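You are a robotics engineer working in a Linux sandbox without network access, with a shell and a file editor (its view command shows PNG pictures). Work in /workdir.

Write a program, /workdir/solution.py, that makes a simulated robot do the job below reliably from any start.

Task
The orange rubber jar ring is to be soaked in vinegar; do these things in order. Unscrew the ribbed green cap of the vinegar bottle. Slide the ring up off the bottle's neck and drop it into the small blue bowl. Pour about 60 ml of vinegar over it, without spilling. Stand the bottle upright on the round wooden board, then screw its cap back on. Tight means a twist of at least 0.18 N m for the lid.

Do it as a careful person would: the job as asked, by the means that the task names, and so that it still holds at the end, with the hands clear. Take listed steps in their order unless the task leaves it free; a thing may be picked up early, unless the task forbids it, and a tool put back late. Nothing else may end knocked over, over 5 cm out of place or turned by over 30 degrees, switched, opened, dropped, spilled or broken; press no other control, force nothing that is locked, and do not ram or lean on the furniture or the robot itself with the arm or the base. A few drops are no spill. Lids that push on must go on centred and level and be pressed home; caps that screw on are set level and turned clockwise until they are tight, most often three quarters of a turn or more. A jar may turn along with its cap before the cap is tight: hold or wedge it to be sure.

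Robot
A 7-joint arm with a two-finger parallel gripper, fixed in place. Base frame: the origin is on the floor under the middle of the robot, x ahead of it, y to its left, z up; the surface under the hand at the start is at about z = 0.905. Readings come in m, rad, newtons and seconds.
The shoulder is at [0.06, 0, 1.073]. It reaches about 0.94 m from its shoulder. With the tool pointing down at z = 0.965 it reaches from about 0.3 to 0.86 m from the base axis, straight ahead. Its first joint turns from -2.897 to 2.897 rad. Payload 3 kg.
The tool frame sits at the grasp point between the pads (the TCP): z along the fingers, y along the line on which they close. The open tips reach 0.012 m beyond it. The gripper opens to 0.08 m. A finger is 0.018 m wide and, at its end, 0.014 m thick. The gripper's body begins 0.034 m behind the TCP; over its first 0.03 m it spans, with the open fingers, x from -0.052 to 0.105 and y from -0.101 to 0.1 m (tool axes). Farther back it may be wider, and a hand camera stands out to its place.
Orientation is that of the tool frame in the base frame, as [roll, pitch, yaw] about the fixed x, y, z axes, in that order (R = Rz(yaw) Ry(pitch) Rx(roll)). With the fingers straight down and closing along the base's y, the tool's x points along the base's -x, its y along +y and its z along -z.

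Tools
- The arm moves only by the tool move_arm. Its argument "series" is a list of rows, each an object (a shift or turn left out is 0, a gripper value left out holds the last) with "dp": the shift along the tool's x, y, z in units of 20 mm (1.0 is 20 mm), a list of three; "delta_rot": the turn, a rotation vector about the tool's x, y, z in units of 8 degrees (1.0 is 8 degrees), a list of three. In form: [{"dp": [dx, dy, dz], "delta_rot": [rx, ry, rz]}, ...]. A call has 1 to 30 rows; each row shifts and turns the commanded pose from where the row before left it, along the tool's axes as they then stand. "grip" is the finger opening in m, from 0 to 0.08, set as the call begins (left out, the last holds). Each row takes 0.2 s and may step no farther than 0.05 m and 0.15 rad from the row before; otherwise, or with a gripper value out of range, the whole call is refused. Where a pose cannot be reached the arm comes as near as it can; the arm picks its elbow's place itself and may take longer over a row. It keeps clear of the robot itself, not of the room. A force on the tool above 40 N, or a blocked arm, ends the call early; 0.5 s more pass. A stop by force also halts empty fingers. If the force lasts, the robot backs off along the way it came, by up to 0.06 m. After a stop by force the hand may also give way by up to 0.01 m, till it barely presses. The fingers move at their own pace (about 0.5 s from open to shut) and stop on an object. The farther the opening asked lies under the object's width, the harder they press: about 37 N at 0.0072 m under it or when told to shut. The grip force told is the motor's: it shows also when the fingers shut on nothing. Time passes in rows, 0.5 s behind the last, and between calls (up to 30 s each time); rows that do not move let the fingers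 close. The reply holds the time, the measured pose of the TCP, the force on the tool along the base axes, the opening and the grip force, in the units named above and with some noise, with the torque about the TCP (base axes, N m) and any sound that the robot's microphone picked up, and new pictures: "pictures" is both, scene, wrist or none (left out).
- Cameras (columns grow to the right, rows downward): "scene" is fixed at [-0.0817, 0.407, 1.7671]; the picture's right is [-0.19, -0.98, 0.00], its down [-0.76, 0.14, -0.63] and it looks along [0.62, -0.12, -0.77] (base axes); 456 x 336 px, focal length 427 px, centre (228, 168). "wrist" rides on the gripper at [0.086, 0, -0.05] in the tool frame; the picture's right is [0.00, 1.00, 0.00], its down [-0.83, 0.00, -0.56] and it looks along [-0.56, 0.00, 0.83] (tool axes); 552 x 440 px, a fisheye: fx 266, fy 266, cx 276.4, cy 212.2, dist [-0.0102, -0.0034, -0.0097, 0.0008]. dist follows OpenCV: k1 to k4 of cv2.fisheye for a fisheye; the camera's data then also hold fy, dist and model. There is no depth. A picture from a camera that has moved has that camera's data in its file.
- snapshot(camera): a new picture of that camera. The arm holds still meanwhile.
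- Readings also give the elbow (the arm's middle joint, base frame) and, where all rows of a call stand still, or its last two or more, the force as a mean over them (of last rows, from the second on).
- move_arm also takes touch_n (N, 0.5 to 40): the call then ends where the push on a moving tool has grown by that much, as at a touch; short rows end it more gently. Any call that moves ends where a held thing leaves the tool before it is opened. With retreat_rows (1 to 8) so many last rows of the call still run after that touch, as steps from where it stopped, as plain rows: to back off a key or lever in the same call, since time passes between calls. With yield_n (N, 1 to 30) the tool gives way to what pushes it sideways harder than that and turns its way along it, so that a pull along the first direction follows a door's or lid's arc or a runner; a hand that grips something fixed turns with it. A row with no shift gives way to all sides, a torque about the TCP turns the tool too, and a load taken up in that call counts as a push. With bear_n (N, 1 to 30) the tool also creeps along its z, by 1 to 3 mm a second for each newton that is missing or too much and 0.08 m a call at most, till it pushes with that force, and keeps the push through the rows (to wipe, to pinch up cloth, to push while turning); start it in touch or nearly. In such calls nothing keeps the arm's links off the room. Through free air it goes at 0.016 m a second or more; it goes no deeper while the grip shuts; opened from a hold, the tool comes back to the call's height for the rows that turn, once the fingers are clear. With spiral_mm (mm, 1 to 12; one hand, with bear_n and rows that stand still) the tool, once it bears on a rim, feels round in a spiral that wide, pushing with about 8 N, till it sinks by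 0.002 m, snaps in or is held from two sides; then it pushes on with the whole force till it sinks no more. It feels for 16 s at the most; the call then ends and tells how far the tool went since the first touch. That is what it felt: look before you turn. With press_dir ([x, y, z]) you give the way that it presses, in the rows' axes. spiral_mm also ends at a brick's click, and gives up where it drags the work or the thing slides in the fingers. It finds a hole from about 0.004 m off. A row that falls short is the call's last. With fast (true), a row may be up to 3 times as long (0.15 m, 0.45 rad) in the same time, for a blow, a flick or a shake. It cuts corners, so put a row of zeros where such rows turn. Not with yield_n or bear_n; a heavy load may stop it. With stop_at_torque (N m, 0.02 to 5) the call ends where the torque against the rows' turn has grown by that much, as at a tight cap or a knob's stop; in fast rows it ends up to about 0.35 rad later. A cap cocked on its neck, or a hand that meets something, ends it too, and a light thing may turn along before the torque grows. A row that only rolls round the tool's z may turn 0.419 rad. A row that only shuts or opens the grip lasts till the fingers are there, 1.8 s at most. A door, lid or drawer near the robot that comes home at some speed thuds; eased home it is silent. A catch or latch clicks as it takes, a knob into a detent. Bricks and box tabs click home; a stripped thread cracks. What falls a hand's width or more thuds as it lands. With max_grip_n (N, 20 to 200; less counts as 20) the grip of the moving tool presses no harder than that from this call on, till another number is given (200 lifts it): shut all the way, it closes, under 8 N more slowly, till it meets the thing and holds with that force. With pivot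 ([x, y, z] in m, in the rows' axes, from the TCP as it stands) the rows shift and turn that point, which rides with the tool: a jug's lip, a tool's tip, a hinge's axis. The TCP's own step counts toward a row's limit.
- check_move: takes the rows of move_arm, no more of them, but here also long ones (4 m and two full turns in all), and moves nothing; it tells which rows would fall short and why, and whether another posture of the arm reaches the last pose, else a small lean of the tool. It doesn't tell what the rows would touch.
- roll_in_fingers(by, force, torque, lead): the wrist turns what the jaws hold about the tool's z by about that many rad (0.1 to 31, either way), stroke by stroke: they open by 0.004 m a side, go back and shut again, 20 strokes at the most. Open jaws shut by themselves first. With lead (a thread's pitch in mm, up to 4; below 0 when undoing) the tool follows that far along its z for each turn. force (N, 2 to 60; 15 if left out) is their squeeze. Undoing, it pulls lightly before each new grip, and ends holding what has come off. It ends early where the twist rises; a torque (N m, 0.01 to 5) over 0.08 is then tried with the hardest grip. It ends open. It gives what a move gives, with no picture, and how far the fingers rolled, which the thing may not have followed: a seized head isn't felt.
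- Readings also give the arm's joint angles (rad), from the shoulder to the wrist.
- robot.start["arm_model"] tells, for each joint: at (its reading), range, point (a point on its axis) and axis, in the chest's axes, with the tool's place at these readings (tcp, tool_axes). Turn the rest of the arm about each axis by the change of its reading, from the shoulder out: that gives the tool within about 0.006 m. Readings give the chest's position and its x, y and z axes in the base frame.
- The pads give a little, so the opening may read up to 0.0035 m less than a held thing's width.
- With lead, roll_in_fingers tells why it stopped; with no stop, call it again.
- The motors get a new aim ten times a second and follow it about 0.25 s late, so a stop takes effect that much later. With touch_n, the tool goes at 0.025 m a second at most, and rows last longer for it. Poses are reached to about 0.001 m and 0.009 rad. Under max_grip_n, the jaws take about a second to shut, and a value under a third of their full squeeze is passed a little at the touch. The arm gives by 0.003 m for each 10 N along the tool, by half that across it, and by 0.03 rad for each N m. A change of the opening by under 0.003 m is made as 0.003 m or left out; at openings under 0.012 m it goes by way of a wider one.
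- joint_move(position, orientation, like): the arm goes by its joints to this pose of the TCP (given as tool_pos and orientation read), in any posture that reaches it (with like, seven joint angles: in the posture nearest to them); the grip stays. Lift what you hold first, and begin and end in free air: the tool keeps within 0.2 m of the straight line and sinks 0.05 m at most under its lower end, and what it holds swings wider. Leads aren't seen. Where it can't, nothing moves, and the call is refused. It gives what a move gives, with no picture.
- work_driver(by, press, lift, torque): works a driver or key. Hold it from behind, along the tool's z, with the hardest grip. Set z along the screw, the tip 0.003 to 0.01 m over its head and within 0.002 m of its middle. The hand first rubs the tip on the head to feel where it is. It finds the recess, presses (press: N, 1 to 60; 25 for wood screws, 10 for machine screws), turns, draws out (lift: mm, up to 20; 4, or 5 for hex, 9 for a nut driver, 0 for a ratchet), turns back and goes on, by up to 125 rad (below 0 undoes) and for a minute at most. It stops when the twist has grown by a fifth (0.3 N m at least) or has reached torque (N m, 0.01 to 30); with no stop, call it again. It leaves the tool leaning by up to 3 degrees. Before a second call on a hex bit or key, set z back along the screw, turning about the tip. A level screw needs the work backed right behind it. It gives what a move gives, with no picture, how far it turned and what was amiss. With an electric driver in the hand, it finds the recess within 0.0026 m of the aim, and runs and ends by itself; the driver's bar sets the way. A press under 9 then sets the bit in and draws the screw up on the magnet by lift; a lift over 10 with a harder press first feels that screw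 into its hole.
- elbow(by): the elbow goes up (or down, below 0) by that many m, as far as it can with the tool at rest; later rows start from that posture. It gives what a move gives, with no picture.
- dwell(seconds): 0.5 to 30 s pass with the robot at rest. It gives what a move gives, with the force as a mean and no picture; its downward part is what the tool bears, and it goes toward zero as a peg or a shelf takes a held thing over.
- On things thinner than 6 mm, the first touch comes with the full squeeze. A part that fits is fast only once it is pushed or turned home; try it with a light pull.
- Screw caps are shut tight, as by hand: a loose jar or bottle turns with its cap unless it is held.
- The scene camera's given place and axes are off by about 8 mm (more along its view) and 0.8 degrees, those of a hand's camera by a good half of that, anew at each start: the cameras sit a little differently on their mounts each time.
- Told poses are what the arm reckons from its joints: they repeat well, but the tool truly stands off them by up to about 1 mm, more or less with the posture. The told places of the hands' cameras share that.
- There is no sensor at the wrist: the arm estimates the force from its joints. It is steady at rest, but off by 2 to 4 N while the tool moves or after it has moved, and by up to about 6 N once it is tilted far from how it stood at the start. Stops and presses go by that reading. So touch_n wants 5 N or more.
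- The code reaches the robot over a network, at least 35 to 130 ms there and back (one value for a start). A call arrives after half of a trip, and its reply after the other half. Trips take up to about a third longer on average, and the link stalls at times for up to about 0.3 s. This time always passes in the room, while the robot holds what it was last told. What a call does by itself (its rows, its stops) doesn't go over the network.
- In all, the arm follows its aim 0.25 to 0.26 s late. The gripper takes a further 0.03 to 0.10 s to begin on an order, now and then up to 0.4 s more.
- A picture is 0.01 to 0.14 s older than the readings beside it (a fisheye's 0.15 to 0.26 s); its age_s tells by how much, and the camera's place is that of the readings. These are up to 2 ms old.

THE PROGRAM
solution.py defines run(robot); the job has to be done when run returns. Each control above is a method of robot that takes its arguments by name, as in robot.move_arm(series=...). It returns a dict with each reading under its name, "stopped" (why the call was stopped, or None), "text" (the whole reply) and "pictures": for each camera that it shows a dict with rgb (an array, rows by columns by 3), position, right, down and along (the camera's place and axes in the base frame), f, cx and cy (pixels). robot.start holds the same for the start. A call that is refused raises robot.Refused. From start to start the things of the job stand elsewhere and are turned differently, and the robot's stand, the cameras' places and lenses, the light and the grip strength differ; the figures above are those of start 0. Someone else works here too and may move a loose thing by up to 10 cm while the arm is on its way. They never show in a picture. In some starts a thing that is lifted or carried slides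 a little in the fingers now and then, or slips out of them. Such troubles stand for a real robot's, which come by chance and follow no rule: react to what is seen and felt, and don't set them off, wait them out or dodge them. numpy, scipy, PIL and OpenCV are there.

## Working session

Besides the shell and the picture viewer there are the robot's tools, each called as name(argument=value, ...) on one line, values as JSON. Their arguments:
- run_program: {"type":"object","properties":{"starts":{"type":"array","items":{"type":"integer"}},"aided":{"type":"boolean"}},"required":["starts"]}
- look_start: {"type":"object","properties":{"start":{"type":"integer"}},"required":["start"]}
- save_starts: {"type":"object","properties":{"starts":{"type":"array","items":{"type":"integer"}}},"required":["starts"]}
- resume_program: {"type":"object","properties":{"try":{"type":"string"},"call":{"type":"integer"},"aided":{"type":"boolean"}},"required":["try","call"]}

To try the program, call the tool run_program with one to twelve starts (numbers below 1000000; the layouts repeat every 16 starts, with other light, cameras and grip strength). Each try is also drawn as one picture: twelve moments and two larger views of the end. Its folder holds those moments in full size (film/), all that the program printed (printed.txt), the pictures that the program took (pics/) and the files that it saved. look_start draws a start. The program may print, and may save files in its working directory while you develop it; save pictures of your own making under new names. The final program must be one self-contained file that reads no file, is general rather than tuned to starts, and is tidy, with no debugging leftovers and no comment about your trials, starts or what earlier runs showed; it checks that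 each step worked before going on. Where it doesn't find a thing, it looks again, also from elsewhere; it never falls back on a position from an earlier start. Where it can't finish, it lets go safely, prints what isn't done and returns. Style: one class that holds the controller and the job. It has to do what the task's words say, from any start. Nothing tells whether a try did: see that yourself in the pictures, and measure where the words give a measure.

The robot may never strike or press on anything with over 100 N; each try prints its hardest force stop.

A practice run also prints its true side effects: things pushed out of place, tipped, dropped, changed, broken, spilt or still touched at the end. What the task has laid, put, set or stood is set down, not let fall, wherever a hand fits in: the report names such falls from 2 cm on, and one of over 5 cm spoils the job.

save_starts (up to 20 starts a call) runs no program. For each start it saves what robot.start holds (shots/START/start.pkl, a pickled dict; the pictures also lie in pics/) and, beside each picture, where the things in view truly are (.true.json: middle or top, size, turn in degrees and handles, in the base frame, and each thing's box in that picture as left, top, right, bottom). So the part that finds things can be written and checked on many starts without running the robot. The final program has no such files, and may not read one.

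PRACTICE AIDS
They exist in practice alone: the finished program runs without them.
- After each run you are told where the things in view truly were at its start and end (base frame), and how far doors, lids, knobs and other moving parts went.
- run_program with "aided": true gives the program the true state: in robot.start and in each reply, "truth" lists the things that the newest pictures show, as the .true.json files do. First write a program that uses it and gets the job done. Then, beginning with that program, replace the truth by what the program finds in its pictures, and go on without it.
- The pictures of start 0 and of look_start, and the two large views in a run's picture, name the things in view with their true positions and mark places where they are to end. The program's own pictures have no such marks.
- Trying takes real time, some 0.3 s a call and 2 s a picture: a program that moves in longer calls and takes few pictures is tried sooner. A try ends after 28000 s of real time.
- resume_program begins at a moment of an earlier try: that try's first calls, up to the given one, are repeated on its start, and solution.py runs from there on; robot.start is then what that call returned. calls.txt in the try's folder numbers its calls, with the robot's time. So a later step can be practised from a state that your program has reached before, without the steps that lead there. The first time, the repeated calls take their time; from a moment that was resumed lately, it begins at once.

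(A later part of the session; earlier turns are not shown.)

```bash
cd /workdir && ls -la . src dev runs && wc -l src/* dev/* && cat src/a_head.py src/b_motion.py
```

```text
.:
total 72
drwxr-xr-x  9 agent agent  4096 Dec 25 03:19 .
drwxr-xr-x 22 root  root   4096 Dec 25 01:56 ..
drwxr-xr-x  2 agent agent  4096 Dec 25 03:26 __pycache__
drwxr-xr-x  2 agent agent  4096 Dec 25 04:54 dev
drwxr-xr-x  2 agent agent  4096 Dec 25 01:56 pics
drwxr-xr-x 27 agent agent  4096 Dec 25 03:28 runs
drwxr-xr-x 18 agent agent  4096 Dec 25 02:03 shots
-rw-r--r--  1 agent agent 36465 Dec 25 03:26 solution.py
drwxr-xr-x  2 agent agent  4096 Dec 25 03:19 src
drwxr-xr-x  3 agent agent  4096 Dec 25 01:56 start0

dev:
total 84
drwxr-xr-x 2 agent agent 4096 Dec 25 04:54 .
drwxr-xr-x 9 agent agent 4096 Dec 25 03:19 ..
-rw-r--r-- 1 agent agent 5156 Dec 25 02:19 base.py
-rwxr-xr-x 1 agent agent  319 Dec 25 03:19 build.sh
-rw-r--r-- 1 agent agent 1252 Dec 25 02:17 cam.py
-rw-r--r-- 1 agent agent  900 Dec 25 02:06 e1.py
-rw-r--r-- 1 agent agent 1932 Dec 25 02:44 e10.py
-rw-r--r-- 1 agent agent  719 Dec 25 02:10 e2.py
-rw-r--r-- 1 agent agent 1184 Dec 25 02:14 e3.py
-rw-r--r-- 1 agent agent 1478 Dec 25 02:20 e4.py
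-rw-r--r-- 1 agent agent 1220 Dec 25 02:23 e5.py
-rw-r--r-- 1 agent agent  605 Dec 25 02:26 e6.py
-rw-r--r-- 1 agent agent  850 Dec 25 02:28 e7.py
-rw-r--r-- 1 agent agent  692 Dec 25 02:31 e8.py
-rw-r--r-- 1 agent agent 2231 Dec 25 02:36 e9.py
-rw-r--r-- 1 agent agent 2885 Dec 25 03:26 fake.py
-rw-r--r-- 1 agent agent 1156 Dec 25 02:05 kin.py
-rwxr-xr-x 1 agent agent  131 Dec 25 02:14 last.sh
-rw-r--r-- 1 agent agent  869 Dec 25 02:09 mont.py
-rwxr-xr-x 1 agent agent  182 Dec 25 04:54 show.sh

runs:
total 108
drwxr-xr-x 27 agent agent 4096 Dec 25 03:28 .
drwxr-xr-x  9 agent agent 4096 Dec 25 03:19 ..
drwxr-xr-x  4 agent agent 4096 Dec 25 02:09 002_start1
drwxr-xr-x  4 agent agent 4096 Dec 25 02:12 003_start1
drwxr-xr-x  4 agent agent 4096 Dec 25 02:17 004_start1
drwxr-xr-x  4 agent agent 4096 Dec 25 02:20 005_start1
drwxr-xr-x  4 agent agent 4096 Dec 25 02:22 006_start1
drwxr-xr-x  4 agent agent 4096 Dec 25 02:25 007_start1
drwxr-xr-x  4 agent agent 4096 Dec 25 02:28 008_start1
drwxr-xr-x  4 agent agent 4096 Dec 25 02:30 009_start17
drwxr-xr-x  4 agent agent 4096 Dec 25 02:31 009_start4
drwxr-xr-x  4 agent agent 4096 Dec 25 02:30 009_start9
drwxr-xr-x  4 agent agent 4096 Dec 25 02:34 010_start1
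drwxr-xr-x  4 agent agent 4096 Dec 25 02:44 011_start1
drwxr-xr-x  4 agent agent 4096 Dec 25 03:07 012_start1
drwxr-xr-x  4 agent agent 4096 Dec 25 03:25 013_start1
drwxr-xr-x  4 agent agent 4096 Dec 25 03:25 013_start10
drwxr-xr-x  4 agent agent 4096 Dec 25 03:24 013_start12
drwxr-xr-x  4 agent agent 4096 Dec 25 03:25 013_start3
drwxr-xr-x  4 agent agent 4096 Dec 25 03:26 013_start4
drwxr-xr-x  4 agent agent 4096 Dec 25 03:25 013_start7
drwxr-xr-x  4 agent agent 4096 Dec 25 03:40 014_start1
drwxr-xr-x  4 agent agent 4096 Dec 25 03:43 014_start10
drwxr-xr-x  4 agent agent 4096 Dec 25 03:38 014_start12
drwxr-xr-x  4 agent agent 4096 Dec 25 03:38 014_start3
drwxr-xr-x  4 agent agent 4096 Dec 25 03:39 014_start4
drwxr-xr-x  4 agent agent 4096 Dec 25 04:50 014_start7

src:
total 60
drwxr-xr-x 2 agent agent  4096 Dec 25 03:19 .
drwxr-xr-x 9 agent agent  4096 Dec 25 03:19 ..
-rw-r--r-- 1 agent agent  2983 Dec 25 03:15 a_head.py
-rw-r--r-- 1 agent agent  4225 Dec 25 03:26 b_motion.py
-rw-r--r-- 1 agent agent  8765 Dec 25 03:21 c_plan.py
-rw-r--r-- 1 agent agent  2070 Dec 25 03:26 d_truth.py
-rw-r--r-- 1 agent agent 16300 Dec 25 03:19 e_job.py
-rw-r--r-- 1 agent agent    39 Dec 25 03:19 f_tail.py
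-rw-r--r-- 1 agent agent  1978 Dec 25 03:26 z_dev.py
   79 src/a_head.py
   95 src/b_motion.py
  157 src/c_plan.py
   42 src/d_truth.py
  364 src/e_job.py
    3 src/f_tail.py
   60 src/z_dev.py
   82 dev/base.py
    5 dev/build.sh
   22 dev/cam.py
   19 dev/e1.py
   32 dev/e10.py
   14 dev/e2.py
   25 dev/e3.py
   27 dev/e4.py
   23 dev/e5.py
   10 dev/e6.py
   15 dev/e7.py
   12 dev/e8.py
   36 dev/e9.py
   47 dev/fake.py
   20 dev/kin.py
    2 dev/last.sh
   16 dev/mont.py
    3 dev/show.sh
 1210 total
"""Soaks a jar ring in vinegar.

The robot unscrews the bottle's cap, slides the ring off the neck into the bowl, pours 60 ml over it,
stands the bottle on the board and screws the cap back on. Lengths are in metres, angles in radians.
"""
import cv2
import numpy as np
from scipy.optimize import least_squares
from scipy.spatial.transform import Rotation

UP = np.array([0.0, 0.0, 1.0])
DEG = np.pi / 180

# The things of the job. Heights count from what the thing stands on.
TABLE_GUESS = 0.905
BOTTLE_R, NECK_R, BOTTLE_H, SHOULDER_H = 0.033, 0.0135, 0.233, 0.165
CAP_R, CAP_H, CAP_SEAT = 0.016, 0.018, 0.218
RING_R, RING_HOLE_R, RING_SEAT = 0.030, 0.023, 0.1725
BOWL_R, BOWL_H = 0.065, 0.066
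BOARD_R, BOARD_H = 0.075, 0.014

# The hand as spheres in the tool frame: x, y, z, radius.
FINGER_SPHERES = [(0, y, z, 0.012) for y in (-0.047, 0.047) for z in (0.0, -0.02)]
HAND_SPHERES = [(0, y, -0.068, 0.035) for y in (-0.068, -0.025, 0.025, 0.068)] + [
    (0.045, 0, -0.07, 0.033), (0.083, 0, -0.062, 0.027), (0, 0, -0.13, 0.055), (0, 0, -0.19, 0.055),
    (0, 0, -0.25, 0.055)]

GRASP_H = 0.115         # where the fingers take the bottle's body
GRASP_BACK = 0.003      # how far short of the bottle's axis they stay
WANTED_ML = 60.0
NEWTON_PER_ML = 0.0099


def turn(vector):
    """The rotation matrix of a rotation vector."""
    return Rotation.from_rotvec(vector).as_matrix()


def unturn(matrix):
    """The rotation vector of a rotation matrix."""
    return Rotation.from_matrix(matrix).as_rotvec()


def way(heading):
    """The level unit vector with this heading."""
    return np.array([np.cos(heading), np.sin(heading), 0.0])


def attitude(heading, tilt, roll=0.0):
    """Tool axes whose z leans by tilt from straight down toward heading; at roll 0 the camera is on top."""
    z = way(heading) * np.sin(tilt) - UP * np.cos(tilt)
    x = way(heading) * np.cos(tilt) + UP * np.sin(tilt)
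    return np.column_stack([x, np.cross(z, x), z]) @ turn([0, 0, roll])


def roll_pitch_yaw(matrix):
    """Angles about the fixed axes, well defined also for a level tool."""
    yaw = np.arctan2(matrix[1, 0], matrix[0, 0]) if np.hypot(matrix[0, 0], matrix[1, 0]) > 1e-6 else 0.0
    rest = turn([0, 0, -yaw]) @ matrix
    return [float(np.arctan2(-rest[1, 2], rest[1, 1])), float(np.arctan2(-rest[2, 0], rest[0, 0])), float(yaw)]


def between(start, end, step, swing):
    """The poses after start on the straight way to end, at most step and swing apart."""
    (p0, r0), (p1, r1) = start, end
    spin = unturn(r0.T @ r1)
    count = max(1, int(np.ceil(max(np.linalg.norm(p1 - p0) / step, np.linalg.norm(spin) / swing) - 1e-9)))
    return [(p0 + (p1 - p0) * k / count, r0 @ turn(spin * k / count)) for k in range(1, count + 1)]


def at(place, height):
    """The point at this height over a place."""
    return np.array([place[0], place[1], height])


def apart(a, b):
    """The level distance between two places."""
    return float(np.hypot(a[0] - b[0], a[1] - b[1]))


class Job:
    """The controller and the job. A step that cannot go on raises RuntimeError."""

    def __init__(self, robot):
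        self.robot = robot
        self.load_arm(robot.start)
        self.note(robot.start)
        self.aim = (self.p, self.r)                 # the pose last commanded
        self.table = TABLE_GUESS
        self.mount = np.zeros(6)                    # how far the wrist camera sits off its told pose
        self.bottle = self.bowl = self.board = None  # the middles of their feet
        self.cap = None                             # likewise, while it lies on the table
        self.held = None
        self.views = []
        self.poured = 0.0

    # ------------------------------------------------------------------ moving

    def note(self, reply):
        self.reply = reply
        self.p = np.array(reply['tool_pos'])
        self.r = Rotation.from_euler('xyz', reply['orientation']).as_matrix()
        self.q = np.array(reply['joint angles'])
        self.force = np.array(reply['ft_force'])
        self.width = reply['grip_width']
        return reply

    def follow(self, poses, **options):
        """Runs the tool through these poses and tells whether it got to the last one."""
        for first in range(0, len(poses), 30):
            start, rows = self.aim, []
            for p, r in poses[first:first + 30]:
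                rows.append({'dp': (self.aim[1].T @ (p - self.aim[0]) / 0.02).tolist(),
                             'delta_rot': (unturn(self.aim[1].T @ r) / (8 * DEG)).tolist()})
                self.aim = (p, r)
            reply = self.note(self.robot.move_arm(series=rows, **options))
            stop = reply['stopped']
            if 'out of reach' in reply['text']:
                self.aim = (self.p, self.r)
                raise RuntimeError('the arm fell short of a pose')
            if stop and 'measured one' in stop:
                self.aim = (self.p, self.r)
            elif 'bear_n' in options:
                push = self.r @ options['press_dir']
                given = self.p - self.give(self.r) @ self.force
                self.aim = (self.aim[0] + push * (push @ (given - self.aim[0])), self.r if stop else self.aim[1])
            elif stop:
                line = self.aim[0] - start[0]
                self.aim = (start[0] + line * (line @ (self.p - start[0])) / (line @ line + 1e-12), self.aim[1])
            if stop and 'passed its limit' in stop and 'bear_n' not in options:
                raise RuntimeError('the hand met something')
            if stop:
                return False
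        return True

    @staticmethod
    def give(r):
        """How far the arm yields to each newton, as a matrix in the base frame."""
        return r @ np.diag([0.00015, 0.00015, 0.0003]) @ r.T

    def go(self, p, r=None, step=0.04, swing=0.14, **options):
        return self.follow(between(self.aim, (p, self.aim[1] if r is None else r), step, swing), **options)

    def go_exactly(self, p, r=None, step=0.02):
        """Goes to a pose in free air and takes up what the arm is left short of it."""
        self.go(p, r, step)
        if np.linalg.norm(self.p - p) > 0.0008:
            self.aim = (self.p, self.aim[1])
            self.go(p, r, step)

    def grip(self, opening):
        self.follow([self.aim], grip=opening)
        return self.width

    def travel(self, paths, meant=()):
        """Goes to the first pose of the best of these paths and gives its index, or None if none will do."""
        chosen = self.choose(paths, meant)
        if chosen is None:
            return None
        index, route = chosen
        ps, rs, _, _ = self.forward(route)
        ps[-1], rs[-1] = paths[index][0]
        for q, p, r in zip(route, ps, rs):
            self.note(self.robot.joint_move(position=p.tolist(), orientation=roll_pitch_yaw(r), like=q.tolist()))
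            self.aim = (p, r)
            if self.reply['stopped']:
                self.aim = (self.p, self.r)
                raise RuntimeError('the arm was stopped on its way')
        return index

    def look(self):
        """A new picture of the wrist camera, taken at rest."""
        return self.robot.snapshot(camera='wrist')['pictures']['wrist']
```

```bash
cd /workdir && cat src/c_plan.py src/d_truth.py
```

```text
    # ------------------------------------------------------------------ kinematics and planning

    def load_arm(self, start):
        model, chest = start['arm_model'], np.array(start['chest position'])
        self.rest = np.array(model['at'])
        self.limits = np.array(model['range']).T
        self.pivots = np.array(model['point']) + chest
        self.axes = np.array(model['axis']) / np.linalg.norm(model['axis'], axis=1)[:, None]
        self.rest_p = np.array(model['tcp']) + chest
        self.rest_r = turn(unturn(np.array(model['tool_axes']).T))
        self.shoulder = self.pivots[1]

    def bearing(self, place):
        return np.arctan2(place[1] - self.shoulder[1], place[0] - self.shoulder[0])

    def forward(self, q):
        """Tool positions, tool axes, joint points and joint axes for a stack of postures."""
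        rot, shift = np.tile(np.eye(3), (len(q), 1, 1)), np.zeros((len(q), 3))
        points, axes = np.empty((len(q), 7, 3)), np.empty((len(q), 7, 3))
        for i in range(7):
            points[:, i], axes[:, i] = rot @ self.pivots[i] + shift, rot @ self.axes[i]
            cross = np.cross(np.eye(3), self.axes[i])
            angle = (q[:, i] - self.rest[i])[:, None, None]
            rot = rot @ (np.eye(3) + np.sin(angle) * cross + (1 - np.cos(angle)) * (cross @ cross))
            shift = points[:, i] - rot @ self.pivots[i]
        return rot @ self.rest_p + shift, rot @ self.rest_r, points, axes

    def solve(self, q, p, r, rounds):
        """Least-change inverse kinematics for a stack of poses: postures, errors left and dexterity."""
        for k in range(rounds + 1):
            now_p, now_r, points, axes = self.forward(q)
            error = np.concatenate([p - now_p, 0.3 * unturn(r @ now_r.transpose(0, 2, 1))], 1)
            jacobian = np.concatenate([np.cross(axes, now_p[:, None] - points), 0.3 * axes], 2)
            square = jacobian.transpose(0, 2, 1) @ jacobian
            if k < rounds:
                change = (jacobian @ np.linalg.solve(square + 1e-4 * np.eye(6), error[..., None]))[..., 0]
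                change *= np.minimum(1, 0.5 / (np.abs(change).max(1, keepdims=True) + 1e-9))
                q = np.clip(q + change, *self.limits)
        return q, np.linalg.norm(error, axis=1), np.sqrt(np.abs(np.linalg.eigvalsh(square)[:, 0]))

    def obstacles(self):
        """What stands on the table, as named upright cylinders: place, radius, top."""
        found = []
        if self.bottle is not None and self.held != 'bottle':
            found += [('bottle', self.bottle, BOTTLE_R, self.bottle[2] + SHOULDER_H + 0.01),
                      ('bottle', self.bottle, CAP_R, self.bottle[2] + CAP_SEAT + CAP_H)]
        if self.bowl is not None:
            found.append(('bowl', self.bowl, BOWL_R, self.table + BOWL_H))
        if self.board is not None:
            found.append(('board', self.board, BOARD_R, self.table + BOARD_H))
        if self.cap is not None:
            found.append(('cap', self.cap, CAP_R, self.cap[2] + CAP_H))
        return found

    def held_spheres(self):
        if self.held == 'bottle':
            return ([(h - GRASP_H, 0, GRASP_BACK, BOTTLE_R) for h in (0.03, 0.07, 0.11, 0.14)]
                    + [(h - GRASP_H, 0, GRASP_BACK, 0.02) for h in (0.18, 0.22)])
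        return {'cap': [(0, 0, 0.004, 0.02)], 'ring': [(0, 0, 0, 0.038)]}.get(self.held, [])

    def clearance(self, q, meant=()):
        """The least gap of arm, hand and held thing for a stack of postures.

        The hand may come close to what is named in meant; the arm never may.
        """
        p, r, points, axes = self.forward(q)
        tips = np.array(FINGER_SPHERES + self.held_spheres())
        hand = np.vstack([tips, HAND_SPHERES])
        elbow, wrist = points[:, 3], points[:, 4]
        arm = np.stack([elbow, (elbow + wrist) / 2, wrist + 0.05 * axes[:, 5], wrist - 0.05 * axes[:, 5]], 1)
        centres = np.concatenate([p[:, None] + hand[:, :3] @ r.transpose(0, 2, 1), arm], 1)
        radii = np.concatenate([hand[:, 3], [0.09, 0.075, 0.068, 0.068]])
        gaps = centres[..., 2] - radii - self.table
        if 'table' in meant:
            gaps[:, :len(tips)] = 1.0
        for name, place, radius, top in self.obstacles():
            side = np.linalg.norm(centres[..., :2] - place[:2], axis=-1) - radius
            gap = np.hypot(np.maximum(side, 0), np.maximum(centres[..., 2] - top, 0)) - radii
            if name in meant:
                gap[:, :len(tips) + 6] = 1.0
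            gaps = np.minimum(gaps, gap)
        return gaps.min(1)

    def seeds(self, place):
        bearing = self.bearing(place)
        return np.array([self.q] + [[bearing - 0.5 * swivel, 0.4, swivel, 1.6, forearm, 1.4, hand]
                                    for swivel in (-0.8, 0.0, 0.8) for forearm in (-1.4, 0.0, 1.4)
                                    for hand in (-2.6, -0.8, 1.0)])

    def rate(self, paths, meant=()):
        """Ranks the ways to run through any of these equally long lists of poses.

        Gives (cost, index of the path, first posture, last posture), cheapest first.
        """
        seeds = self.seeds(paths[0][0][0])
        ps = np.array([[p for p, _ in path] for path in paths])
        rs = np.array([[r for _, r in path] for path in paths])
        index = np.repeat(np.arange(len(paths)), len(seeds))
        first, error, _ = self.solve(np.tile(seeds, (len(paths), 1)), ps[index, 0], rs[index, 0], 16)
        keep = error < 1e-3
        first, index = first[keep], index[keep]
        q, cost = first, np.zeros(len(first))
        for k in range(ps.shape[1]):
            if not len(q):
                return []
            q, error, dexterity = self.solve(q, ps[index, k], rs[index, k], 3)
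            room = np.minimum(q - self.limits[0], self.limits[1] - q)
            room[:, 3] = np.minimum(room[:, 3], q[:, 3] - 0.5)
            gap = self.clearance(q, meant)
            elbow = self.forward(q)[2][:, 3, 2] - self.shoulder[2]
            cost = np.maximum(cost, 2 * np.exp(-room / 0.15).sum(1) + 3 * np.exp(-np.maximum(gap, 0) / 0.02)
                              + 0.04 / (dexterity + 1e-3) + 0.5 * np.exp(-elbow / 0.1))
            keep = (error < 1e-3) & (room.min(1) > 0.08) & (gap > 0.008) & (q[:, 1] > -0.9) & (elbow > 0.05)
            q, first, index, cost = q[keep], first[keep], index[keep], cost[keep]
        return [(cost[i], index[i], first[i], q[i]) for i in np.argsort(cost)]

    def raised(self, q, rise):
        """The posture near q that holds the tool so much higher and a little nearer."""
        p, r, _, _ = self.forward(q[None])
        return self.solve(q[None], p + rise * (UP - 0.3 * way(self.bearing(p[0]))), r, 8)[0][0]

    def leg(self, start, goal, least_gap):
        """The stops of a clear move by the joints from start to goal, or None."""
        line = np.linspace(start, goal, 25)
        ps, rs, _, _ = self.forward(line)
        if self.clearance(line).min() < least_gap or (self.held == 'bottle' and rs[:, 2, 0].min() < np.cos(20 * DEG)):
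            return None
        for stops in ([24], [12, 24], [6, 12, 18, 24]):
            parts = [ps[a:b + 1] for a, b in zip([0] + stops, stops)]
            if all(np.linalg.norm(part - np.linspace(part[0], part[-1], len(part)), axis=1).max() < 0.15
                   and part[:, 2].min() > min(part[0, 2], part[-1, 2]) - 0.035 for part in parts):
                return list(line[stops])
        return None

    def route(self, start, goal):
        """Postures that lead from start to goal clear of everything, going higher where they must, or None."""
        least_gap = min(0.03, self.clearance(np.array([start, goal])).min() - 0.003)
        for first, middle, last in ((0, 0, 0), (0, 0.1, 0), (0.2, 0, 0), (0, 0, 0.2), (0, 0.22, 0), (0.2, 0, 0.2),
                                    (0.2, 0.3, 0.2)):
            vias = [self.raised(q, rise) for q, rise in ((start, first), ((start + goal) / 2, middle), (goal, last))
                    if rise]
            legs = [self.leg(a, b, least_gap) for a, b in zip([start] + vias, vias + [goal])]
            if all(legs):
                return np.array(sum(legs, []))
        return None

    def choose(self, paths, meant=()):
        """The best path that the arm can get to from where it is: its index and the route, or None."""
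        reluctance = 0.3 if self.held == 'bottle' else 0.1
        ranked = [(cost + reluctance * np.abs(first - self.q).max(), index, first)
                  for cost, index, first, _ in self.rate(paths, meant)]
        for _, index, first in sorted(ranked, key=lambda item: item[0])[:60]:
            route = self.route(self.q, first)
            if route is not None:
                return index, route
        return None

    def survey(self):
        T = self.robot.truth
        self.bottle = at(T['condiment bottle']['centre'], self.table)
        self.bowl = at(T['small bowl']['centre'], self.table)
        self.board = at(T['round cheese board']['centre'], self.table)
        self.views = [self.reply['pictures']['wrist']]
        middle = (self.bottle + self.bowl + self.board) / 3
        bearing = self.bearing(middle)
        hover = at(self.shoulder + way(bearing) * np.clip(apart(middle, self.shoulder), 0.45, 0.58), self.table + 0.38)
        paths = [[(hover, attitude(bearing + (start + k * 70) * DEG, 0)) for k in range(4)] for start in range(-180, 180, 15)]
        path = paths[self.travel(paths)]
        for p, r in path:
            self.go(p, r, swing=0.4)
            self.views.append(self.look())

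    def see(self, name, picture):
        key = {'bottle': 'condiment bottle', 'bowl': 'small bowl', 'board': 'round cheese board', 'cap': 'lid'}[name]
        now = {t['name']: t for t in self.robot.calls[-1][2].get('truth') or []}
        if key not in now:
            self.log('not in view', name)
        t = self.robot.truth[key]
        setattr(self, name, at(t['centre'], getattr(self, name)[2]))
        return True

    def search(self, name):
        raise RuntimeError('lost ' + name)

    def bottle_stayed(self, picture):
        return self.robot.truth['condiment bottle']['centre'][2] < self.bottle[2] + 0.13

    def free_spots(self):
        things = np.array([self.bottle, self.bowl, self.board])
        spots = []
        for a in np.arange(0, 1.01, 0.1):
            for b in np.arange(0, 1.01 - a, 0.1):
                for out in (0, 0.05, 0.1, 0.15):
                    s = np.array([a, b, 1 - a - b]) @ things
                    s = s + out * way(self.bearing(s))
                    gap = min(apart(s, t) - r for t, r in zip(things, (0.06, 0.08, 0.08)))
                    spots.append((-min(gap, 0.12) + 0.5 * max(0, apart(s, self.shoulder) - 0.7) + 0.1 * out, s))
        return [s for _, s in sorted(spots, key=lambda x: x[0])[:20]]
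```

```bash
cd /workdir && cat src/e_job.py src/f_tail.py src/z_dev.py
```

```text
    # ------------------------------------------------------------------ coming to things

    def come_to(self, name, paths_at, meant, near=0.015):
        """Goes to the start of the best path at a thing and looks at it; follows it if it has been moved.

        Gives the path's index and the path, set right by the look.
        """
        for _ in range(6):
            place = getattr(self, name)
            index = self.travel(paths_at(place), meant)
            if index is None:
                raise RuntimeError(f'no way to get at the {name}')
            if not self.see(name, self.look()):
                self.search(name)
            elif apart(getattr(self, name), place) < near:
                return index, paths_at(getattr(self, name))[index]
        raise RuntimeError(f'the {name} does not stay where it was seen')

    def side_headings(self, place):
        return self.bearing(place) + np.radians([s * a for s in (1, -1) for a in range(20, 121, 10)])

    # ------------------------------------------------------------------ the cap

    @staticmethod
    def cap_hold(tilt):
        """How far over the cap's lower edge the tool point lies when the finger tips end just above that edge."""
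        return 0.012 * np.cos(tilt) + 0.009 * np.sin(tilt) + 0.0025

    def twist_paths(self, place, lean, sense):
        """Strokes about the bottle's axis, counter-clockwise for sense 1, each begun from above the cap."""
        tilt, roll, stroke = lean
        centre = place + UP * (CAP_SEAT + self.cap_hold(tilt))
        middles = self.bearing(place) + np.radians(np.arange(-40, 41, 5) if tilt else np.arange(-180, 180, 15))
        paths = []
        for middle in middles:
            rs = [attitude(middle + sense * share * stroke, tilt, roll) for share in np.linspace(-0.5, 0.5, 9)]
            paths.append([(centre + 0.06 * UP - 0.05 * np.sin(tilt) * way(middle - sense * stroke / 2), rs[0]),
                          (centre + 0.03 * UP, rs[0])] + [(centre, r) for r in rs])
        return paths

    def twist_lean(self, place, sense):
        """The most upright way of holding the cap (tilt, roll, stroke) that the arm has room for."""
        leans = [(tilt * DEG, roll * DEG, stroke * DEG) for tilt, roll, stroke in (
            (0, 0, 200), (10, 180, 140), (18, 180, 130), (18, 180, 100), (30, 0, 100), (38, 0, 100), (38, 0, 80),
            (45, 0, 80), (45, 0, 60), (45, 0, 45))]
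        costs = []
        for lean in leans:
            ranked = self.rate(self.twist_paths(place, lean, sense), ('bottle',))
            costs.append(ranked[0][0] if ranked else np.inf)
            if costs[-1] < 1.25:
                break
        if not np.isfinite(min(costs)):
            raise RuntimeError('the cap is out of reach')
        return leans[int(np.argmin(costs))]

    def bear(self, angle, newtons, row, wait=0, **options):
        """Presses straight down and turns the hand about the upright through the tool point."""
        p, r = self.aim
        count = max(1, int(np.ceil(abs(angle) / row)))
        poses = [(p, r)] * wait + [(p, turn(UP * angle * k / count) @ r) for k in range(1, count + 1)]
        push = -r.T @ self.give(r) @ UP
        before = self.r
        whole = self.follow(poses, bear_n=newtons, press_dir=(push / np.linalg.norm(push)).tolist(), **options)
        return angle if whole else unturn(self.r @ before.T)[2]

    def twist_felt(self):
        """The torque on the hand about the upright, from the one joint that measures it well."""
        return float(np.dot(self.reply['torque'], self.r[:, 2]) / self.r[2, 2])

    def new_grip(self, centre, r):
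        """Lets go of the cap, swings back to the start of the stroke and takes the cap again."""
        self.go(self.p, grip=CAP_R * 2 + 0.02)
        angle = np.arctan2(*(r @ self.aim[1].T)[[1, 0], 0])
        return angle

    def swing_back(self, centre, angle, tilt):
        """Lets go of the cap and swings the hand back by angle about the bottle's axis."""
        self.go(self.p, grip=0.054)
        r, count = self.aim[1], int(np.ceil(abs(angle) / (0.14 if tilt else 0.4)))
        self.go(centre)
        self.follow([(centre, turn(UP * angle * k / count) @ r) for k in range(1, count + 1)])
        self.go_exactly(centre)

    def pinch_cap(self):
        if abs(self.grip(0.0) - 2 * CAP_R) > 0.004:
            self.grip(0.08)
            return False
        return True

    def uncap(self):
        for _ in range(4):
            self.lean = tilt, _, stroke = self.twist_lean(self.bottle, 1)
            _, path = self.come_to('bottle', lambda place: self.twist_paths(place, self.lean, 1), ('bottle',))
            centre = path[2][0]
            self.go(*path[1])
            self.go_exactly(centre)
            free, turned = 0.0, 0.0
            while self.pinch_cap():
                done = 0.0
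                while done < stroke - 0.01 and free < 375 * DEG:
                    tight = free < 30 * DEG
                    angle = min(stroke - done, 35 * DEG if tight else 375 * DEG - free + 0.01)
                    self.bear(angle, 30 if tight else 10, (6 if tight or tilt else 16) * DEG, wait=0 if done else 3)
                    done += angle
                    free = free + angle if -self.twist_felt() < 0.22 or not tight else 0.0
                    self.log('unscrew', np.degrees([done, free]), self.twist_felt())
                turned += done
                if free >= 375 * DEG or turned > 1100 * DEG:
                    break
                centre = at(centre, self.p[2])
                self.swing_back(centre, -done, tilt)
            else:
                self.go(*path[0])
                continue
            self.go(self.p)
            self.go(self.aim[0] + 0.03 * UP, step=0.006)
            if self.bottle_stayed(self.look()):
                self.held = 'cap'
                self.go(self.aim[0] + 0.04 * UP - 0.04 * way(self.bearing(self.p)))
                return
            self.go(self.aim[0] - 0.035 * UP, touch_n=8)
            self.grip(0.08)
            self.go(self.aim[0] + 0.06 * UP)
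        raise RuntimeError('the cap did not come off')

    def cap_paths(self, place, lean):
        """Ways down to a cap that lies on the table."""
        tilt, roll, _ = lean
        centre = at(place, self.table + self.cap_hold(tilt))
        return [[(centre + UP * rise, attitude(heading, tilt, roll)) for rise in (0.09, 0.045, 0.0)]
                for heading in self.bearing(place) + np.radians(np.arange(-180, 180, 20))]

    def park_cap(self):
        for spot in self.free_spots():
            paths = self.cap_paths(spot, self.lean)
            index = self.travel(paths, ('table',))
            if index is not None:
                break
        else:
            raise RuntimeError('no free place for the cap')
        self.look()
        down = paths[index][-1][0]
        self.go(down + 0.012 * UP, step=0.02)
        self.go(down - 0.012 * UP, touch_n=6)
        self.grip(0.06)
        self.held, self.cap = None, at(self.p, self.table)
        self.go(*paths[index][0], grip=0.08)
        self.see('cap', self.look())

    def fetch_cap(self):
        for _ in range(4):
            _, path = self.come_to('cap', lambda place: self.cap_paths(place, self.lean), ('cap', 'table'))
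            self.go(*path[1])
            self.go_exactly(*path[2])
            taken = self.pinch_cap()
            self.go(*path[0], step=0.02)
            if taken and self.width > CAP_R:
                self.held, self.cap = 'cap', None
                return
        raise RuntimeError('could not pick up the cap')

    def recap(self):
        self.lean = tilt, _, stroke = self.twist_lean(self.bottle, -1)
        self.fetch_cap()
        _, path = self.come_to('bottle', lambda place: self.twist_paths(place, self.lean, -1), ('bottle',))
        centre = path[2][0]
        self.go_exactly(*path[1])
        self.look()
        self.go_exactly(centre + 0.018 * UP)
        self.go(centre - 0.004 * UP, touch_n=6)
        self.log('seated', self.p - centre)
        self.held = None
        turned = 0.0
        while True:
            done = 0.0
            while done < stroke - 0.01:
                angle = min(stroke - done, 35 * DEG)
                self.bear(-angle, 10 if turned + done < 130 * DEG else 28, 6 * DEG, wait=0 if done else 3)
                done += angle
                self.look()
                self.log('screw', np.degrees(turned + done), self.twist_felt(), self.p - centre)
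            turned += done
            if turned > 470 * DEG:
                break
            self.swing_back(at(centre, self.p[2]), done, tilt)
            self.pinch_cap()
        self.go(self.p, grip=0.08)
        self.go(self.aim[0] + 0.05 * UP - 0.04 * way(self.bearing(self.p)))
        self.look()

    # ------------------------------------------------------------------ the ring

    def side_paths(self, place, height, lift):
        """Level ways in to the bottle's axis at this height and up again, each begun with a look from above."""
        centre = place + UP * height
        paths = []
        for heading in self.side_headings(place):
            back = centre - 0.085 * way(heading)
            stations = (at(back, place[2] + 0.27), at(back, place[2] + 0.2), back, centre - GRASP_BACK * way(heading),
                        centre + UP * lift / 2, centre + UP * lift)
            paths.append([(p, attitude(heading, 90 * DEG)) for p in stations])
        return paths

    def take_ring(self):
        _, path = self.come_to('bottle', lambda place: self.side_paths(place, RING_SEAT - 0.001, 0.13), ('bottle',))
        self.go(*path[2])
        self.look()
        centre = self.bottle + UP * (RING_SEAT - 0.001)
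        self.go_exactly(centre)
        self.grip(0.039)
        self.log('ring gripped')
        for height, step in ((BOTTLE_H - 0.012, 0.01), (BOTTLE_H + 0.012, 0.004), (BOTTLE_H + 0.07, 0.012)):
            for _ in range(3):
                if self.go(self.bottle + UP * height, step=step):
                    break
            self.look()
            self.log('ring up')
        self.held = 'ring'

    def drop_ring(self):
        def paths_at(place):
            return [[(at(place + 0.008 * way(heading), self.table + height), attitude(heading, 45 * DEG))
                     for height in (0.22, 0.15, 0.085)] for heading in np.radians(np.arange(-180, 180, 15))]
        _, path = self.come_to('bowl', paths_at, ('bowl',))
        self.go(*path[2], step=0.025)
        self.grip(0.07)
        self.held = None
        self.go(*path[0], grip=0.08)
        self.look()
        self.log('ring dropped')

    # ------------------------------------------------------------------ the bottle

    def pour_paths(self, place):
        """Rolls that tip the held bottle's mouth over the bowl, in either sense and from every side."""
        paths = []
        for sense in (1, -1):
            for heading in self.side_headings(place):
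                hand = at(place + 0.132 * sense * way(heading + 90 * DEG) - GRASP_BACK * way(heading),
                          self.table + 0.125)
                paths.append([(hand + UP * 0.07 * max(0, 1 - tip / 60), attitude(heading, 90 * DEG, sense * tip * DEG))
                              for tip in (0, 20, 40, 60, 80, 98)])
        return paths

    def stand_paths(self, place):
        """Ways to set the held bottle down at a place and draw the hand away."""
        paths = []
        for heading in self.side_headings(place):
            hand = place + UP * GRASP_H - GRASP_BACK * way(heading)
            back = hand - 0.085 * way(heading)
            paths.append([(p, attitude(heading, 90 * DEG)) for p in (hand + 0.07 * UP, hand, back, back + 0.15 * UP)])
        return paths

    def board_top(self):
        return self.board + UP * BOARD_H

    def grasp_side(self):
        """The side (1 or -1) from which the hand holds the bottle best all the way: taking, pouring and standing."""
        costs = {1: 0.0, -1: 0.0}
        for paths, meant, held in ((self.side_paths(self.bottle, GRASP_H, 0.08), ('bottle',), None),
                                   (self.pour_paths(self.bowl), ('bowl',), 'bottle'),
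                                   (self.stand_paths(self.board_top()), ('board', 'table'), 'bottle')):
            self.held = held
            ranked = self.rate(paths, meant)
            for side in costs:
                costs[side] += min([cost for cost, _, q, _ in ranked if side * q[4] > 0.5], default=100.0)
        self.held = None
        self.log('sides', costs)
        return min(costs, key=costs.get)

    def take_bottle(self):
        side = self.grasp_side()
        def paths_at(place):
            paths = self.side_paths(place, GRASP_H, 0.08)
            return paths[:len(paths) // 2] if side > 0 else paths[len(paths) // 2:]
        _, path = self.come_to('bottle', paths_at, ('bottle',))
        self.go(*path[2])
        self.look()
        self.go_exactly(*path[3])
        self.grip(0.0)
        self.held = 'bottle'
        self.look()
        self.go(self.aim[0] + 0.08 * UP, step=0.016)
        self.look()
        self.log('bottle up')

    def weigh(self):
        reply = self.note(self.robot.dwell(seconds=0.5))
        return reply['clock'], np.array(reply['mean force'])

    def pour(self):
        index, path = self.come_to_bowl()
        self.follow([pose for a, b in zip(path[:3], path[1:4]) for pose in between(a, b, 0.03, 0.12)])
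        self.look()
        hand, r60 = path[3]
        sense = np.sign(unturn(r60.T @ path[4][1])[2])
        tip, rate, last = 60.0, 0.0, None
        while tip < 97:
            tip += 7 if tip < 66 else 3 if rate < 1.0 else 1.5
            self.go(hand, r60 @ turn([0, 0, sense * (tip - 60) * DEG]))
            clock, force = self.weigh()
            first = True
            while True:
                clock2, force2 = self.weigh()
                new = (force2[2] - force[2]) / NEWTON_PER_ML / (clock2 - clock)
                new = new if new > 1.5 or self.poured > 0 else 0.0
                if first and last is not None:
                    self.poured += (clock - last) * (0.35 * rate + 0.65 * new)
                self.poured += new * (clock2 - clock)
                rate, clock, force, first, last = new, clock2, force2, False, clock2
                self.log('pour', tip, force, round(rate, 1), round(self.poured, 1))
                if self.poured + rate * 1.5 > WANTED_ML or rate < 3.5:
                    break
            if self.poured + rate * 1.5 > WANTED_ML:
                break
        self.go(hand, r60)
        self.poured += rate * 1.0
        self.look()
        self.follow([pose for a, b in zip(path[3:0:-1], path[2::-1]) for pose in between(a, b, 0.03, 0.14)])
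        self.look()
        self.log('poured', self.poured)

    def come_to_bowl(self):
        paths = self.pour_paths(self.bowl)
        index = self.travel(paths, ('bowl',))
        if index is None:
            raise RuntimeError('no way to pour into the bowl')
        self.see('bowl', self.look())
        return index, self.pour_paths(self.bowl)[index]

    def stand_bottle(self):
        paths = self.stand_paths(self.board_top())
        index = self.travel(paths, ('board', 'table'))
        if index is None:
            raise RuntimeError('no way to stand the bottle on the board')
        self.see('board', self.look())
        path = self.stand_paths(self.board_top())[index]
        self.go(path[1][0] + 0.02 * UP, step=0.02)
        self.go(path[1][0] - 0.01 * UP, touch_n=8)
        self.log('stood', self.p - path[1][0])
        self.grip(0.08)
        self.held, self.bottle = None, self.board_top()
        self.go(*path[2], step=0.02)
        self.go(*path[3])
        self.see('bottle', self.look())

    def check_bowl(self):
        paths = [[(at(self.bowl - 0.0 * way(heading), self.table + 0.2), attitude(heading, 30 * DEG))]
                 for heading in np.radians(np.arange(-180, 180, 15))]
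        self.travel(paths)
        self.look()

    def work(self):
        self.survey()
        self.uncap()
        self.park_cap()
        self.take_ring()
        self.drop_ring()
        self.take_bottle()
        self.pour()
        self.stand_bottle()
        self.check_bowl()
        self.recap()


def run(robot):
    Job(robot).work()


import pickle, time as _time, traceback
np.set_printoptions(precision=4, suppress=True, linewidth=220)


class Spy:
    def __init__(s, robot):
        s.r, s.start, s.truth, s.calls = robot, robot.start, {}, [('start', {}, robot.start)]
        s.take(robot.start)

    def take(s, o):
        for t in o.get('truth') or []:
            s.truth[t['name']] = t

    def __getattr__(s, name):
        if name == 'Refused':
            return s.r.Refused
        def call(**kw):
            o = getattr(s.r, name)(**kw)
            s.calls.append((name, kw, o)); s.take(o)
            extra = [l for l in o['text'].split('\n') if not l.startswith(('clock', 'tool_pos', 'orientation', 'ft_force', 'torque', 'grip_width', 'grasp_force', 'joint', 'elbow', 'chest', 'stops so far', 'mean force', 'truth', 'picture'))]
            extra = [l[:260] for l in extra if l.strip() and '.png' not in l and l != 'taken']
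            if extra: print('   [%d] %s %s' % (len(s.calls) - 1, name, ' | '.join(extra)))
            return o
        return call


def _log(self, tag, *more):
    o = self.reply
    T = self.robot.truth
    seen = {t['name'] for t in self.robot.calls[-1][2].get('truth') or []}
    tr = ' '.join('%s%s y%d t%d' % (n[:3], T[n]['centre'], T[n]['yaw'], T[n]['tilt']) for n in ('condiment bottle', 'lid', 'rubber jar seal') if n in seen)
    print('[%d] %.1fs %s' % (len(self.robot.calls) - 1, o['clock'], tag), *more, '| p', self.p, 'F', o['ft_force'], 'T', o['torque'], 'w', o['grip_width'], o['grasp_force'], tr, flush=True)


Job.log = _log


def _wrap(name):
    inner = getattr(Job, name)
    def outer(self, *a, **k):
        self.log('>> ' + name, self.q.round(2))
        return inner(self, *a, **k)
    setattr(Job, name, outer)


for _n in STEPS:
    _wrap(_n)
_run = run


def run(robot):
    spy = Spy(robot)
    try:
        _run(spy)
    except Exception:
        traceback.print_exc()
    finally:
        pickle.dump(spy.calls, open('calls.pkl', 'wb'))
```

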